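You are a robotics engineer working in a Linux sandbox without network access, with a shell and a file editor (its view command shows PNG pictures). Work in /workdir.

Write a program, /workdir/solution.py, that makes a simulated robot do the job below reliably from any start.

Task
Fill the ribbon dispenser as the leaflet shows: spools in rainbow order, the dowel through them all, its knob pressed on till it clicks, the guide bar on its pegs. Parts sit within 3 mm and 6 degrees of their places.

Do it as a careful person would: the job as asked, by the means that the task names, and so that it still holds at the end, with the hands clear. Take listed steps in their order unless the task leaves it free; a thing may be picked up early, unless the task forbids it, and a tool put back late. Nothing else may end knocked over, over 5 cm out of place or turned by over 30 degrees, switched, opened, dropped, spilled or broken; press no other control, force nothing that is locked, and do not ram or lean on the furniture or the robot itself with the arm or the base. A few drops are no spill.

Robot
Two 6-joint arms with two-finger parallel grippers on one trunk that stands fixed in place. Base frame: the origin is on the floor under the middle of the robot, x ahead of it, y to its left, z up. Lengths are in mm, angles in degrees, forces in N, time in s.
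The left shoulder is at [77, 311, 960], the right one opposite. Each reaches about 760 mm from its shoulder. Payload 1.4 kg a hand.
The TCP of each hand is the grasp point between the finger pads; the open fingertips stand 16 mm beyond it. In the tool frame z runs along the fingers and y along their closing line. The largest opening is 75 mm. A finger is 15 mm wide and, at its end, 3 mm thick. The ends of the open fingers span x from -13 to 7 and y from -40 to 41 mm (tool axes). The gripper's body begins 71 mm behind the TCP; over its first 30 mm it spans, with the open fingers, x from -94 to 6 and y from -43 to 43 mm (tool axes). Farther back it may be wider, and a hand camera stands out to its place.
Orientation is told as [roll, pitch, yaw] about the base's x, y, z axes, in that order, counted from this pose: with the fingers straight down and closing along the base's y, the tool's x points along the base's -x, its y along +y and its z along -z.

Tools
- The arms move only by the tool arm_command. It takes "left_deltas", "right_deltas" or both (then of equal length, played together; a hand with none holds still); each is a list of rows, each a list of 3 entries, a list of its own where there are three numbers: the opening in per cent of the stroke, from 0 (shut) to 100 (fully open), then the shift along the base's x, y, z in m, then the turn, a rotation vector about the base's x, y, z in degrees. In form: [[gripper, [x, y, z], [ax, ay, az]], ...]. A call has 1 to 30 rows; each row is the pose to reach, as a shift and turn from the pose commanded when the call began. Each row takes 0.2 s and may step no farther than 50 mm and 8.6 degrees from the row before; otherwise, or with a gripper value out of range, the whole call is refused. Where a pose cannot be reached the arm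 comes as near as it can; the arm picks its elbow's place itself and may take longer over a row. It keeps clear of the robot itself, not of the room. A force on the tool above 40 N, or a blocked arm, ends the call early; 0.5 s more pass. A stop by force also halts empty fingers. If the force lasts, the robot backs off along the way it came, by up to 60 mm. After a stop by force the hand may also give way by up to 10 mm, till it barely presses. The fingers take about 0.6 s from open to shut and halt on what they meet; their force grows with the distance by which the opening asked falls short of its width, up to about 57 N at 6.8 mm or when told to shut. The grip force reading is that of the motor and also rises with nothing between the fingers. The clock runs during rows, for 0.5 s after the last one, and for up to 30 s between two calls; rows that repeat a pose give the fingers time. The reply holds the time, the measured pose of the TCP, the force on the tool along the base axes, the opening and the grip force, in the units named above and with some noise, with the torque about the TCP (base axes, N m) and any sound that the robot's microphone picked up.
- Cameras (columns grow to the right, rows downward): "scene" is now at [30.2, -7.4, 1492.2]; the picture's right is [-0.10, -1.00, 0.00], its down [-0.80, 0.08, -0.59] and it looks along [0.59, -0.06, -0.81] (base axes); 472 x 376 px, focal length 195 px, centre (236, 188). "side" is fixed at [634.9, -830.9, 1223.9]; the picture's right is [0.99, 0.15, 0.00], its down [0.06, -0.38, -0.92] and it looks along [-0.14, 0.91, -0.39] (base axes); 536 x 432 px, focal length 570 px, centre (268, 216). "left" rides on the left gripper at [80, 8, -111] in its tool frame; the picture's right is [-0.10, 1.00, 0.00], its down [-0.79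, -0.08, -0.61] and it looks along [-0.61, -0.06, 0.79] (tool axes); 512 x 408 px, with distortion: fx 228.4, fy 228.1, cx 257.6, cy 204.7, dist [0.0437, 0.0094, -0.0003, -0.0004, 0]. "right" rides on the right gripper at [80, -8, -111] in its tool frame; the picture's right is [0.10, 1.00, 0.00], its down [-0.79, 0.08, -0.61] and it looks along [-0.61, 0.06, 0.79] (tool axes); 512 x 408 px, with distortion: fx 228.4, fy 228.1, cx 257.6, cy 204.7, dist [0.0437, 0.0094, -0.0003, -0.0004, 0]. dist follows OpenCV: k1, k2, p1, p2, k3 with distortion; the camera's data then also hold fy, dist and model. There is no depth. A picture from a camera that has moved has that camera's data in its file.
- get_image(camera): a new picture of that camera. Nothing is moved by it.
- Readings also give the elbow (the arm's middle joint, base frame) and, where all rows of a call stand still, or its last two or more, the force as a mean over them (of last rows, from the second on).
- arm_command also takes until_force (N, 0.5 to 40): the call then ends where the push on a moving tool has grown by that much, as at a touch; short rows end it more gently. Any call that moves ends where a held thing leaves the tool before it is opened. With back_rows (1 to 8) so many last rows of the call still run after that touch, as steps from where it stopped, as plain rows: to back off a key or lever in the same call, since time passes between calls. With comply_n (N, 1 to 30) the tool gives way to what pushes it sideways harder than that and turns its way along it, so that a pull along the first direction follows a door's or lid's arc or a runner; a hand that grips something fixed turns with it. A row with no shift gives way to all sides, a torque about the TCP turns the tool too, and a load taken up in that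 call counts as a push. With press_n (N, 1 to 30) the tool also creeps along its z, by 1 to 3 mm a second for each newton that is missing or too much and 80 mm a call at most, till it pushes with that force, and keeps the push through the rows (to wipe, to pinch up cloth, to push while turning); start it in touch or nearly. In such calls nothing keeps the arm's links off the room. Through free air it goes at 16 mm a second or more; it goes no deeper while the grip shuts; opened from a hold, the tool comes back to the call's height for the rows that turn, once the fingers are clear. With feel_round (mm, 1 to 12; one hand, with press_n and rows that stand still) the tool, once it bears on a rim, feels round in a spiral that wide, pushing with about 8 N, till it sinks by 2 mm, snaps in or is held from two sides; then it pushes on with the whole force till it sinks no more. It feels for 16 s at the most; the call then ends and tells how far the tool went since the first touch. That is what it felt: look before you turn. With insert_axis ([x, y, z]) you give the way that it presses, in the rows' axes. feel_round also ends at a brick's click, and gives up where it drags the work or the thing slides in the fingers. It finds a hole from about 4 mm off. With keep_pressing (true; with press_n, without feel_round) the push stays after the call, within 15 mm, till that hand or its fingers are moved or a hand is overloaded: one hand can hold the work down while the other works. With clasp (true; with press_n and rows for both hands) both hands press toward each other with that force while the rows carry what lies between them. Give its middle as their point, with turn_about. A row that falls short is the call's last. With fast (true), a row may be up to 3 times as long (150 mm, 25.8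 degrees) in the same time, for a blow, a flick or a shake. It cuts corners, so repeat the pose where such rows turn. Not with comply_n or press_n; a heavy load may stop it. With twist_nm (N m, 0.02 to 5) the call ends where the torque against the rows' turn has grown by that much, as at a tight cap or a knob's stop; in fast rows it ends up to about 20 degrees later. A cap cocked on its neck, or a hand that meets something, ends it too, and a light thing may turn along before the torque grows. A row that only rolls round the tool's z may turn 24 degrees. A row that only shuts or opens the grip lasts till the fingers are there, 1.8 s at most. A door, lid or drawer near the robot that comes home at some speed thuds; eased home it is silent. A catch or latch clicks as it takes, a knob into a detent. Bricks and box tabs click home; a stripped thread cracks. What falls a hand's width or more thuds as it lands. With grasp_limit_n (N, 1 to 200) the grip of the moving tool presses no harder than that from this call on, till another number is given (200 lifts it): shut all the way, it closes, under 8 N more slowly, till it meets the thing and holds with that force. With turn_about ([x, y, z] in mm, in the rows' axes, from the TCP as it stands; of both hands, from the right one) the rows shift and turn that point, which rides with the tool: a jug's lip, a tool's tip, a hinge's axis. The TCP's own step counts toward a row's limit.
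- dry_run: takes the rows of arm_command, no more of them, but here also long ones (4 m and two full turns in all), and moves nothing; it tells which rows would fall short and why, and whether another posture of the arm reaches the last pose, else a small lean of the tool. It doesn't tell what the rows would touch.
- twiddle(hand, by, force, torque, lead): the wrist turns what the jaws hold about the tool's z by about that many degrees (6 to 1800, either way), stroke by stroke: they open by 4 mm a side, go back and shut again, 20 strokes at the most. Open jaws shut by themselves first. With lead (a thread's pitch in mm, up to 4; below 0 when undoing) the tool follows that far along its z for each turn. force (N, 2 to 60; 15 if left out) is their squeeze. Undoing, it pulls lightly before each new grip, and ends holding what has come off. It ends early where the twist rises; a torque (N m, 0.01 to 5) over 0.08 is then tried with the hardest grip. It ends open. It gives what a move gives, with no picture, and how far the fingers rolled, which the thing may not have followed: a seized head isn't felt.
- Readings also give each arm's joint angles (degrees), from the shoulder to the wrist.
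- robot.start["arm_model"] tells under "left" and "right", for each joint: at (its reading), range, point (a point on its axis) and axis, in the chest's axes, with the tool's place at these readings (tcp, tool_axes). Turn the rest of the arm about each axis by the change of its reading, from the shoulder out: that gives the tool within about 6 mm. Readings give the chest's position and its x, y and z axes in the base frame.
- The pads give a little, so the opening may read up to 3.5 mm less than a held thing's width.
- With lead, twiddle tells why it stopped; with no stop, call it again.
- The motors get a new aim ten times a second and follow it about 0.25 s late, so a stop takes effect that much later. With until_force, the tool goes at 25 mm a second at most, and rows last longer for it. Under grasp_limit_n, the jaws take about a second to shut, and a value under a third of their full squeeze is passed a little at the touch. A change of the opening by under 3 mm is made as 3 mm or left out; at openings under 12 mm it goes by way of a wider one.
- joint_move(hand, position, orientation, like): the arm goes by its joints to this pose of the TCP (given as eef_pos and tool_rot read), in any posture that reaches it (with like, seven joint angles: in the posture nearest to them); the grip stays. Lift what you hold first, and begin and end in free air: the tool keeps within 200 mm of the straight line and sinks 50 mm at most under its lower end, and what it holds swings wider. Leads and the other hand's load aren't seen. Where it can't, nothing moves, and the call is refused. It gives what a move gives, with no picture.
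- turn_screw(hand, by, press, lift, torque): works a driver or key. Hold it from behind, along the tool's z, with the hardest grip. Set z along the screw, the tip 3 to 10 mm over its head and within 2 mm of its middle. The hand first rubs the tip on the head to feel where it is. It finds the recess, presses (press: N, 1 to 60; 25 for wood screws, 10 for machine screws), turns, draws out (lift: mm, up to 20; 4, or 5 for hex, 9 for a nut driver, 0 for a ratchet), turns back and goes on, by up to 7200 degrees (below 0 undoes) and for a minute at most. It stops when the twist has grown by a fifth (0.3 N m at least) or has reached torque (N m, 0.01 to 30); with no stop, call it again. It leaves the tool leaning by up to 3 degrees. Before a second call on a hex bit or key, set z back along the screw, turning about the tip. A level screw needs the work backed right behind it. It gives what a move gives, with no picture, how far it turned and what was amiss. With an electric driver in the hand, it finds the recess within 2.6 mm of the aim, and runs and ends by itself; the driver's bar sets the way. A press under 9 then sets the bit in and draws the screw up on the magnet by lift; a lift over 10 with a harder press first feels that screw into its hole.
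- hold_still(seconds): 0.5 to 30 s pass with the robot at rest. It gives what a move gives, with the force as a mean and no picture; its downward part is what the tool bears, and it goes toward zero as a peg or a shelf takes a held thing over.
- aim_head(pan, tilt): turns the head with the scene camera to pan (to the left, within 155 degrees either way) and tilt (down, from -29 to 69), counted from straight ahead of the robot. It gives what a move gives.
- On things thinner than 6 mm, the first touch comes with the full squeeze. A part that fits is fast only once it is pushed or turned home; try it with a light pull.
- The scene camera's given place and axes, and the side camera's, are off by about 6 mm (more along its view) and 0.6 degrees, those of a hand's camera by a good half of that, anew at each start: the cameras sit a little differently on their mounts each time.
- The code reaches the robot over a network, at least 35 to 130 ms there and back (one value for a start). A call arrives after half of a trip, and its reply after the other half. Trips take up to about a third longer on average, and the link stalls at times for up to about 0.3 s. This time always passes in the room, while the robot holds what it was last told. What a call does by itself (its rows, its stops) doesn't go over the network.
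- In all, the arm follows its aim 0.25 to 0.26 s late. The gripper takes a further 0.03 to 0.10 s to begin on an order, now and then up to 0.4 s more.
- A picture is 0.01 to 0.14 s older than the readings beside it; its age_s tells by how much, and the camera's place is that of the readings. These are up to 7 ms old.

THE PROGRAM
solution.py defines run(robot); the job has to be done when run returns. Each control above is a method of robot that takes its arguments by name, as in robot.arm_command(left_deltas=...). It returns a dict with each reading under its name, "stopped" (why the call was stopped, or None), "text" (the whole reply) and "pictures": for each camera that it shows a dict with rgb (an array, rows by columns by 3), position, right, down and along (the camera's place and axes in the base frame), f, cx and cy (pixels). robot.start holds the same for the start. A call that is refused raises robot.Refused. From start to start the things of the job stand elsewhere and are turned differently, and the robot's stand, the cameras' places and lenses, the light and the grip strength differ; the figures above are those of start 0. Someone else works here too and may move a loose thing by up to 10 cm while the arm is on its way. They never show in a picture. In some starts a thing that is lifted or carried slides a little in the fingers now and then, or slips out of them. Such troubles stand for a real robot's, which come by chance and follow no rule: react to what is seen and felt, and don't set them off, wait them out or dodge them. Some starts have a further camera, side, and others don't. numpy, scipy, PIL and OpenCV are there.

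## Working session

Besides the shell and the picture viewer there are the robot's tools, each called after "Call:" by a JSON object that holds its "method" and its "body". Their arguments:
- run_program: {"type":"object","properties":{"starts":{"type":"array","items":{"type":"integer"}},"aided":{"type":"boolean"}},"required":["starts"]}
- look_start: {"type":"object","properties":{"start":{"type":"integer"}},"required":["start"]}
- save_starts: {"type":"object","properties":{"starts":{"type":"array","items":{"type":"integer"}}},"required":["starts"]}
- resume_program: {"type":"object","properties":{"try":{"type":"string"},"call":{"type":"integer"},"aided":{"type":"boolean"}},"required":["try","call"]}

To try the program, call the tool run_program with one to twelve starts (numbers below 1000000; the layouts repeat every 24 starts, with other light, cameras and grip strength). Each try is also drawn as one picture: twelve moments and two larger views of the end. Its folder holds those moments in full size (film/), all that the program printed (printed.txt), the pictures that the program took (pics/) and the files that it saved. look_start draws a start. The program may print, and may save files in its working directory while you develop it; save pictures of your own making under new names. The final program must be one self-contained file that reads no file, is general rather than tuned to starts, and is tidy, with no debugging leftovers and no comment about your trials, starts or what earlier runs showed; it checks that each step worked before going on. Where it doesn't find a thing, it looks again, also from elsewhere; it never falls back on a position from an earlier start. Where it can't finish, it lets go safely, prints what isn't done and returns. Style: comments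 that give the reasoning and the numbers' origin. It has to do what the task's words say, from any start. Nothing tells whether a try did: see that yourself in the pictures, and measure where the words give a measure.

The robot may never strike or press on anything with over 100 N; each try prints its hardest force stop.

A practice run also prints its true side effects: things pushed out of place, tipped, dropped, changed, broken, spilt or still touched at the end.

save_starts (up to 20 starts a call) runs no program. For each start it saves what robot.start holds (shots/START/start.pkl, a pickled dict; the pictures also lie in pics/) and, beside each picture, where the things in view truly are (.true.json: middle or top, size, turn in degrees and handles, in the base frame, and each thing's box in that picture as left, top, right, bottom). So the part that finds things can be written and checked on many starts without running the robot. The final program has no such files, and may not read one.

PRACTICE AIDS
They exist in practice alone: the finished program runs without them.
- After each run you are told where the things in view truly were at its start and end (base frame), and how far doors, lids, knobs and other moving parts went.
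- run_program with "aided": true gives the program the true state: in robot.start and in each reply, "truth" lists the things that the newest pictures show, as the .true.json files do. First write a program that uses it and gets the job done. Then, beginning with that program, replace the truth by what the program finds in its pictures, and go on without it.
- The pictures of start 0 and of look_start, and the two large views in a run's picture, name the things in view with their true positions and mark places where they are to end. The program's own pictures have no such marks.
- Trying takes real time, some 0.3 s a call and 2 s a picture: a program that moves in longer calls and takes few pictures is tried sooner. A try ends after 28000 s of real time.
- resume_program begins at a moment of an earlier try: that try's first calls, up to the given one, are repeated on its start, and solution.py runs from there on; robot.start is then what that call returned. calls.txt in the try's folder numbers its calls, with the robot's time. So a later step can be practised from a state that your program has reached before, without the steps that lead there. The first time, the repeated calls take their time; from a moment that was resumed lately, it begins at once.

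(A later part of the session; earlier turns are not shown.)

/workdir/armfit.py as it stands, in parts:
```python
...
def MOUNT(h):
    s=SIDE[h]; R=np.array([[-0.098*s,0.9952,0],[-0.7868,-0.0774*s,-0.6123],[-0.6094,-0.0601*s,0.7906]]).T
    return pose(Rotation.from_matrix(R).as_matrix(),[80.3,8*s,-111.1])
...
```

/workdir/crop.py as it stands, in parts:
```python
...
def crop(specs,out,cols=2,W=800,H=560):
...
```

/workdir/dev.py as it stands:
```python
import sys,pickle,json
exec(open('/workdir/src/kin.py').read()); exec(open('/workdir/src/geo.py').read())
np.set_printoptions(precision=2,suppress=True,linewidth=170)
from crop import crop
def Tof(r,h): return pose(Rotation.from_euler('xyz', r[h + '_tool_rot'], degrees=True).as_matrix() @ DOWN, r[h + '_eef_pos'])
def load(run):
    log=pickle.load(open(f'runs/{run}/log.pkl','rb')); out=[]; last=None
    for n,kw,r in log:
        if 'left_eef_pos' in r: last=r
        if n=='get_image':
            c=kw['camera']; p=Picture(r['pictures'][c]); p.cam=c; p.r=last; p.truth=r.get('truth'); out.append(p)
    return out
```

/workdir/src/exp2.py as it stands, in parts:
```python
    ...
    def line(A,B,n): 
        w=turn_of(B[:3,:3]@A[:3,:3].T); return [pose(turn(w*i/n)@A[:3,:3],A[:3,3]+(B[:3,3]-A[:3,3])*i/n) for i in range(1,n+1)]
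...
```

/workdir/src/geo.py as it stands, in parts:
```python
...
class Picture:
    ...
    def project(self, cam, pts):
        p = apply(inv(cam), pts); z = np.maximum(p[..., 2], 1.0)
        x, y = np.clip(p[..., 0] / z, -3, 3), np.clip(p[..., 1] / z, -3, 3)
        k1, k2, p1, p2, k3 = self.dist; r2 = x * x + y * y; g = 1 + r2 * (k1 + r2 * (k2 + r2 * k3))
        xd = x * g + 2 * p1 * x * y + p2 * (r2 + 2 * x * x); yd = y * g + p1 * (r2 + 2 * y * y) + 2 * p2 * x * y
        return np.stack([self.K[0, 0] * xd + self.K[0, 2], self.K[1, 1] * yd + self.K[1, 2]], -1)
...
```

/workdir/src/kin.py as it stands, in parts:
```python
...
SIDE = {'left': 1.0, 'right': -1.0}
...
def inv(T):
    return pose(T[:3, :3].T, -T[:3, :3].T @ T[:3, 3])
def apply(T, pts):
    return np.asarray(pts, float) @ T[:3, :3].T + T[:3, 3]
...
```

View /workdir/runs/007_start0/film.png

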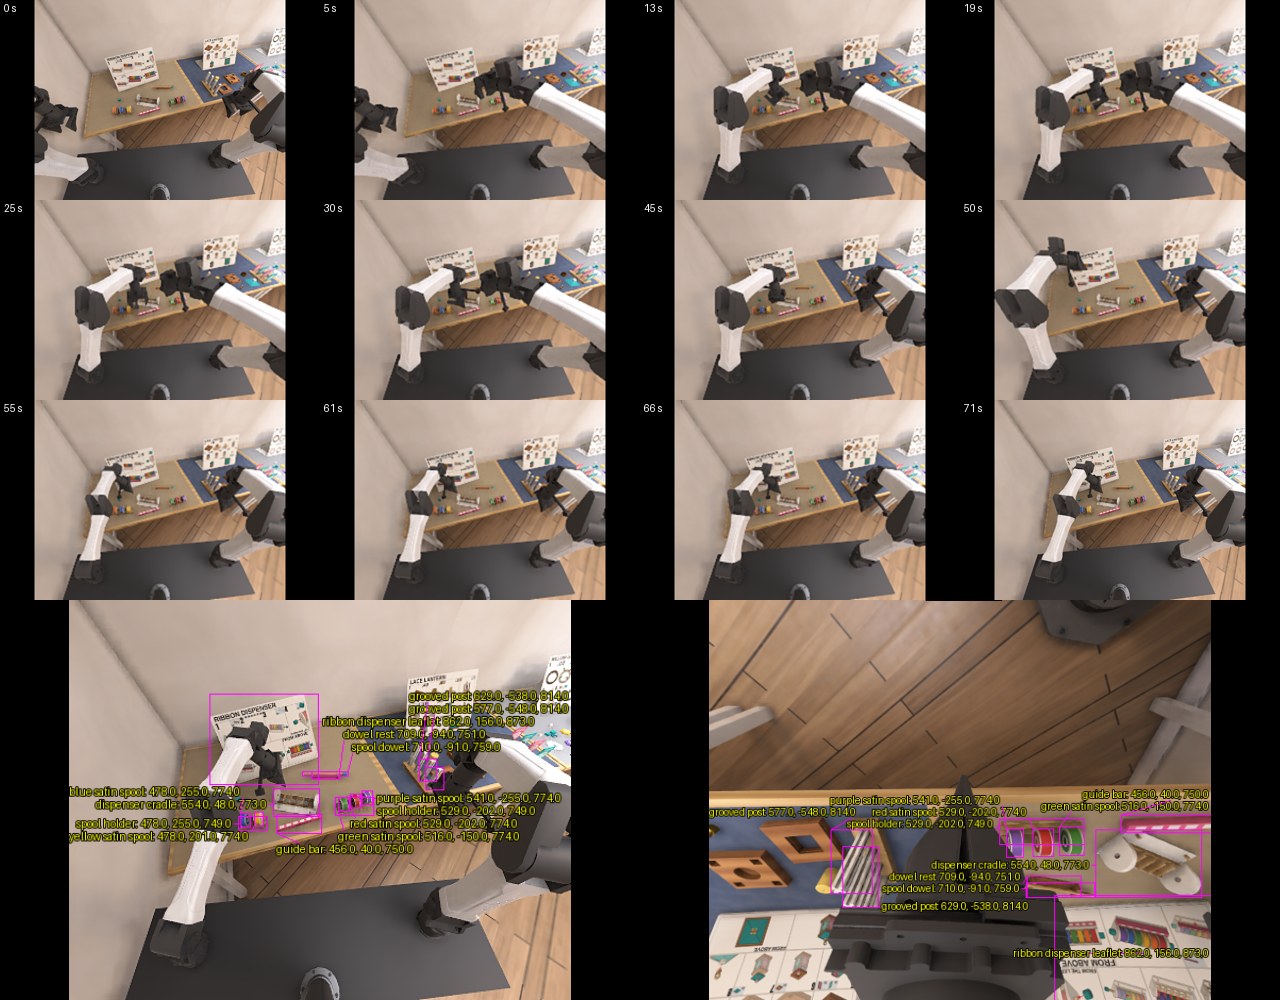

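```bash
cd /workdir; ls runs/007_start0/pics runs/007_start0/film; cat runs/007_start0/calls.txt; python3 -c "
import pickle
log=pickle.load(open('runs/007_start0/log.pkl','rb'))
for n,kw,r in log[-20:]:
    print(n, r.get('left_eef_pos'), r.get('left_tool_rot'), r.get('stopped'), r.get('clock'))
print(log[-5][2]['text'])
print(log[-5][2].keys())
"; cat mont.py crop.py
```

```text
runs/007_start0/film:
00_0s.png
01_5s.png
02_13s.png
03_19s.png
04_25s.png
05_30s.png
06_45s.png
07_50s.png
08_55s.png
09_61s.png
10_66s.png
11_71s.png

runs/007_start0/pics:
000_left.json
000_left.png
000_right.json
000_right.png
000_scene.json
000_scene.png
000_side.json
000_side.png
006_right.json
006_right.png
007_side.json
007_side.png
009_right.json
009_right.png
010_side.json
010_side.png
013_right.json
013_right.png
014_side.json
014_side.png
016_right.json
016_right.png
017_side.json
017_side.png
020_right.json
020_right.png
021_side.json
021_side.png
023_right.json
023_right.png
024_side.json
024_side.png
027_right.json
027_right.png
028_side.json
028_side.png
030_right.json
030_right.png
031_side.json
031_side.png
034_right.json
034_right.png
035_side.json
035_side.png
037_right.json
037_right.png
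038_side.json
038_side.png
044_left.json
044_left.png
060_left.json
060_left.png
062_side.json
062_side.png
1 5.4 s arm_command
2 6.7 s arm_command
3 13.4 s arm_command
4 13.7 s get_image
5 13.8 s get_image
6 16.5 s arm_command
7 16.6 s get_image
8 16.7 s get_image
9 19.2 s arm_command
10 19.3 s get_image
11 19.4 s get_image
12 21.9 s arm_command
13 22.0 s get_image
14 22.1 s get_image
15 24.9 s arm_command
16 24.9 s get_image
17 25.0 s get_image
18 27.8 s arm_command
19 27.8 s get_image
20 27.9 s get_image
21 30.3 s arm_command
22 30.3 s get_image
23 30.4 s get_image
24 32.8 s arm_command
25 32.8 s get_image
26 32.9 s get_image
27 37.3 s arm_command
28 37.4 s get_image
29 37.4 s get_image
30 41.5 s arm_command
31 41.5 s get_image
32 41.6 s get_image
33 45.4 s arm_command
34 50.5 s arm_command
35 54.0 s arm_command
36 54.1 s get_image
37 55.5 s arm_command
38 56.8 s arm_command
39 58.2 s arm_command
40 59.5 s arm_command
41 60.9 s arm_command
42 62.3 s arm_command
43 63.7 s arm_command
44 65.0 s arm_command
45 66.4 s arm_command
46 67.7 s arm_command
47 69.1 s arm_command
48 70.5 s arm_command
49 70.5 s get_image
50 71.3 s arm_command
51 71.3 s get_image
get_image None None None None
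arm_command [447.6, 134.3, 928.8] [-0.2, 0.1, -100.1] None 45.4
arm_command [605.6, 162.6, 1069.8] [-33.6, -49.5, 4.6] None 50.5
arm_command [599.8, 163.9, 866.1] [-27.7, -15.6, 1.6] None 54.0
get_image None None None None
arm_command [594.4, 160.4, 855.2] [-27.6, -14.2, 1.7] None 55.5
arm_command [594.5, 151.5, 859.9] [-27.8, -14.9, 1.6] None 56.8
arm_command [593.2, 142.7, 858.7] [-27.8, -14.9, 1.6] None 58.2
arm_command [588.9, 135.7, 858.0] [-27.8, -14.8, 1.6] None 59.5
arm_command [586.2, 127.5, 858.0] [-27.8, -14.7, 1.6] None 60.9
arm_command [584.5, 120.6, 858.3] [-27.8, -14.9, 1.6] None 62.3
arm_command [583.0, 111.7, 858.8] [-27.7, -14.8, 1.6] None 63.7
arm_command [580.2, 106.0, 858.8] [-27.7, -14.8, 1.6] None 65.0
arm_command [578.5, 98.7, 859.5] [-27.7, -14.9, 1.6] None 66.4
arm_command [575.5, 89.9, 858.7] [-27.7, -14.8, 1.6] None 67.7
arm_command [573.7, 82.2, 858.8] [-27.7, -14.9, 1.6] None 69.1
arm_command [570.7, 74.8, 858.6] [-27.7, -14.8, 1.6] None 70.5
get_image None None None None
arm_command [572.6, 79.1, 894.7] [-27.7, -13.6, 1.8] None 71.3
get_image None None None None
clock: 69.1
left_eef_pos: [573.7, 82.2, 858.8]
left_tool_rot: [-27.7, -14.9, 1.6]
left_wrist_force: [1.5, -0.3, -0.5]
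left_mean force: [1.8, -0.34, 0.07]
left_torque: [0.02, 0.04, -0.03]
left_opening: 0.0
left_gripper_force: 39.1
left_joint angles: [15.2, 62.6, 0.0, 41.3, 53.7, 67.7, 17.5]
left_elbow: [304.9, 233.1, 1080.9]
right_eef_pos: [302.2, -400.4, 960.3]
right_tool_rot: [0.1, -0.5, -0.2]
right_wrist_force: [0.2, 0.0, -0.5]
right_mean force: [-0.07, 0.24, -0.01]
right_torque: [0.02, -0.02, -0.01]
right_opening: 0.0
right_gripper_force: 40.4
right_joint angles: [-19.4, 6.6, 0.0, 102.0, 71.0, 89.8, -19.3]
right_elbow: [106.9, -316.9, 1221.9]
left joints allow a turn about the tool's z of: [140.0, -100.0]
chest position: [-0.2, -0.0, 960.0]
chest axes: [[1.0, 0.0, 0.0], [0.0, 1.0, 0.0], [0.0, 0.0, 1.0]]
head pan, tilt: [-5.5, 54.0]
dict_keys(['stopped', 'text', 'clock', 'left_eef_pos', 'left_tool_rot', 'left_wrist_force', 'left_mean force', 'left_torque', 'left_opening', 'left_gripper_force', 'left_joint angles', 'left_elbow', 'right_eef_pos', 'right_tool_rot', 'right_wrist_force', 'right_mean force', 'right_torque', 'right_opening', 'right_gripper_force', 'right_joint angles', 'right_elbow', "left joints allow a turn about the tool's z of", 'chest position', 'chest axes', 'head pan, tilt', 'pictures'])
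import sys,cv2,numpy as np,glob,os
def mont(files,out,cols=4,scale=1.0,rot=False):
    ims=[]
    for f in files:
        im=cv2.imread(f) if isinstance(f,str) else f
        if rot: im=im[::-1,::-1].copy()
        im=cv2.resize(im,(int(512*scale),int(408*scale)),interpolation=cv2.INTER_CUBIC if scale>=1 else cv2.INTER_AREA)
        if isinstance(f,str): cv2.putText(im,os.path.basename(f)[:-4],(5,18),0,0.6,(0,255,255),2)
        ims.append(im)
    while len(ims)%cols: ims.append(np.zeros_like(ims[0]))
    cv2.imwrite(out,np.vstack([np.hstack(ims[i:i+cols]) for i in range(0,len(ims),cols)]))
if __name__=='__main__':
    mont(sys.argv[4:],sys.argv[1],int(sys.argv[2]),float(sys.argv[3]))
import sys,cv2,numpy as np
def crop(specs,out,cols=2,W=800,H=560):
    ims=[]
    for f,x,y,w in specs:
        im=cv2.imread(f) if isinstance(f,str) else f
        s=W/w
        M=np.array([[s,0,-x*s+(s-1)/2],[0,s,-y*s+(s-1)/2]])
        ims.append(cv2.warpAffine(im,M,(W,H),flags=cv2.INTER_CUBIC))
    while len(ims)%cols: ims.append(np.zeros_like(ims[0]))
    cv2.imwrite(out,np.vstack([np.hstack(ims[i:i+cols]) for i in range(0,len(ims),cols)]))
```

```bash
cd /workdir; cat > t.py <<'E'
from dev import *
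P=load('007_start0')
R=[p for p in P if p.cam=='right']
ims=[]
for p in R:
    T=Tof(p.r,'left'); c=p.project(p.told,apply(T,[-20,0,-50])); print(c,p.r['left_opening'], apply(inv(T),p.told[:3,3]))
    im=np.clip((p.rgb[...,::-1]/255.)**0.6*255,0,255).astype(np.uint8)
    ims.append((im,c[0]-95,c[1]-95,190))
crop([ims[i] for i in (0,1,2,3,4,5,6,7,8)],'pics/g.png',cols=3,W=570,H=570)
E
python3 t.py
```

```text
[308.11  79.8 ] 74.9 [-319.2    65.67 -149.05]
[320.03  75.76] 74.9 [-296.57 -123.05 -149.03]
[330.49  66.84] 74.9 [-178.39 -247.06 -153.44]
[335.35  63.62] 74.9 [ -12.86 -280.16 -150.62]
[329.5   60.86] 74.9 [ 158.51 -194.1  -150.86]
[311.58  64.35] 74.9 [ 237.19  -16.22 -148.62]
[299.8   60.91] 74.9 [ 207.67  125.93 -152.92]
[313.05  57.64] 16.4 [ 236.86  -15.14 -152.17]
[334.24  68.41] 16.4 [ -11.3  -280.23 -145.82]
[321.08  74.63] 16.4 [-297.09 -125.12 -151.88]
```

View /workdir/pics/g.png

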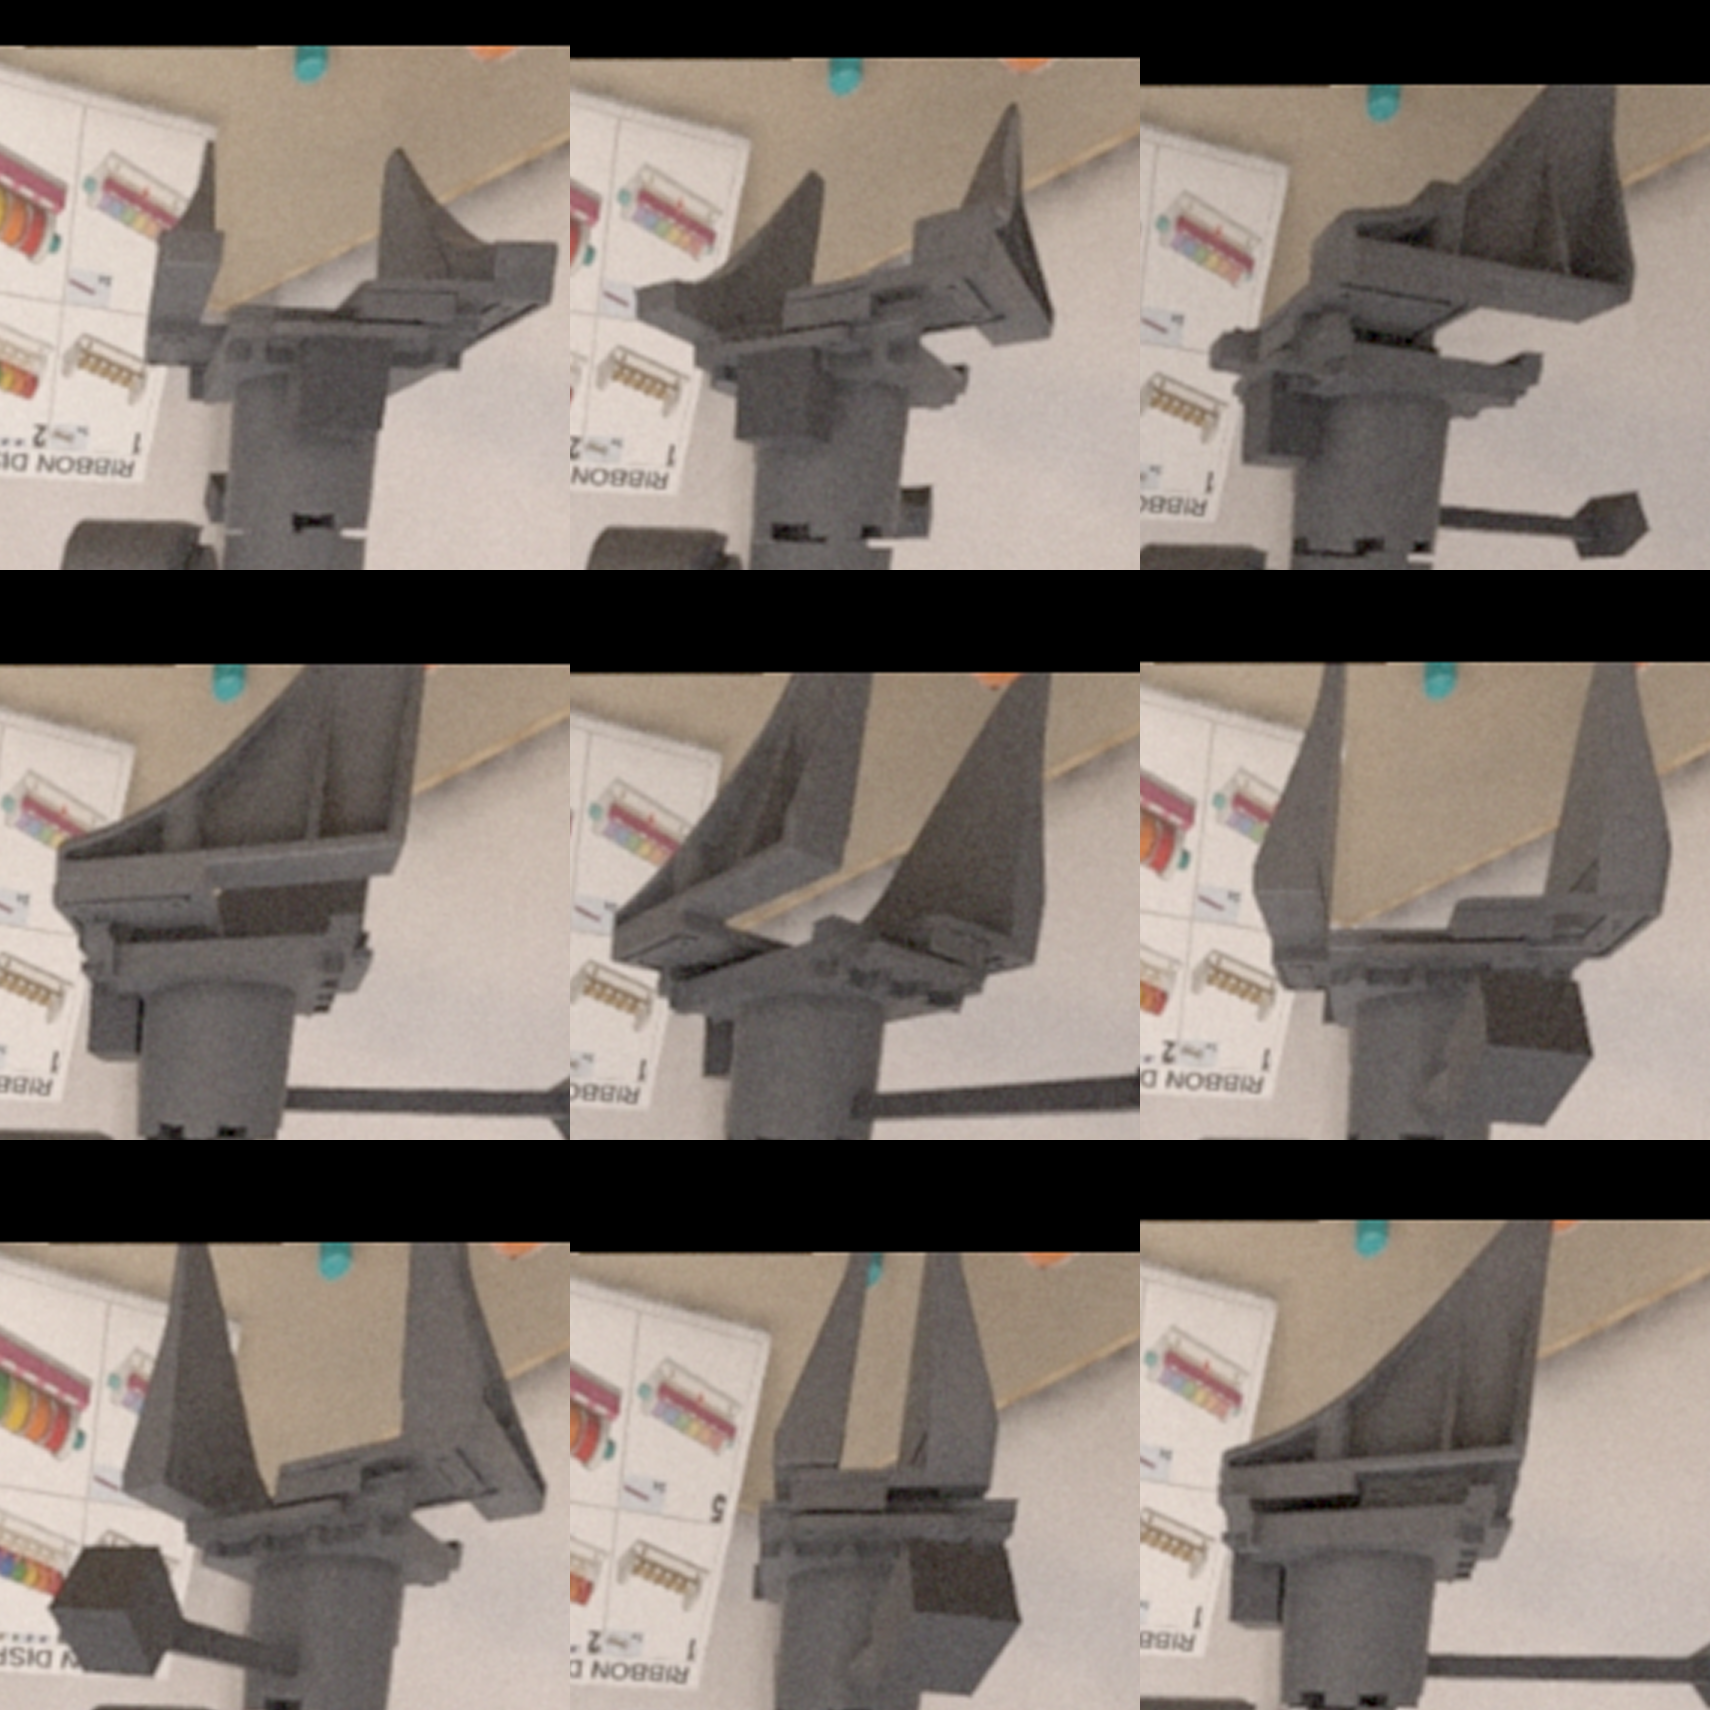

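```bash
cd /workdir; cat > t.py <<'E'
from dev import *
from armfit import MOUNT
P=load('005_start0')
out=[]
for h in SIDE:
    A=np.array([p.rgb for p in P if p.cam==h]).astype(np.float32); print(A.shape)
    p=[p for p in P if p.cam==h][0]
    m=A.mean(0); m=np.clip((m/255)**0.7*255,0,255).astype(np.uint8)[...,::-1].copy()
    cv2.imwrite(f'pics/mean_{h}.png',cv2.resize(m,None,fx=2,fy=2,interpolation=cv2.INTER_CUBIC))
    for y in (-37.45,37.45):
        xs=np.arange(-70,25,0.15); zs=np.arange(30,-65,-0.15); X,Z=np.meshgrid(xs,zs)
        uv=p.project(MOUNT(h),np.stack([X,X*0+y,Z],-1)).astype(np.float32)
        im=cv2.remap(m,uv,None,cv2.INTER_CUBIC)
        for x in range(-70,25,10): cv2.line(im,(int((x+70)/.15),0),(int((x+70)/.15),700),(0,255,0) if x else (0,0,255),1)
        for z in range(30,-65,-10): cv2.line(im,(0,int((30-z)/.15)),(700,int((30-z)/.15)),(0,255,0) if z else (0,0,255),1)
        out.append(im)
cv2.imwrite('pics/g.png',np.vstack([np.hstack(out[:2]),np.hstack(out[2:])]))
E
python3 t.py
```

```text
(37, 408, 512, 3)
(37, 408, 512, 3)
```

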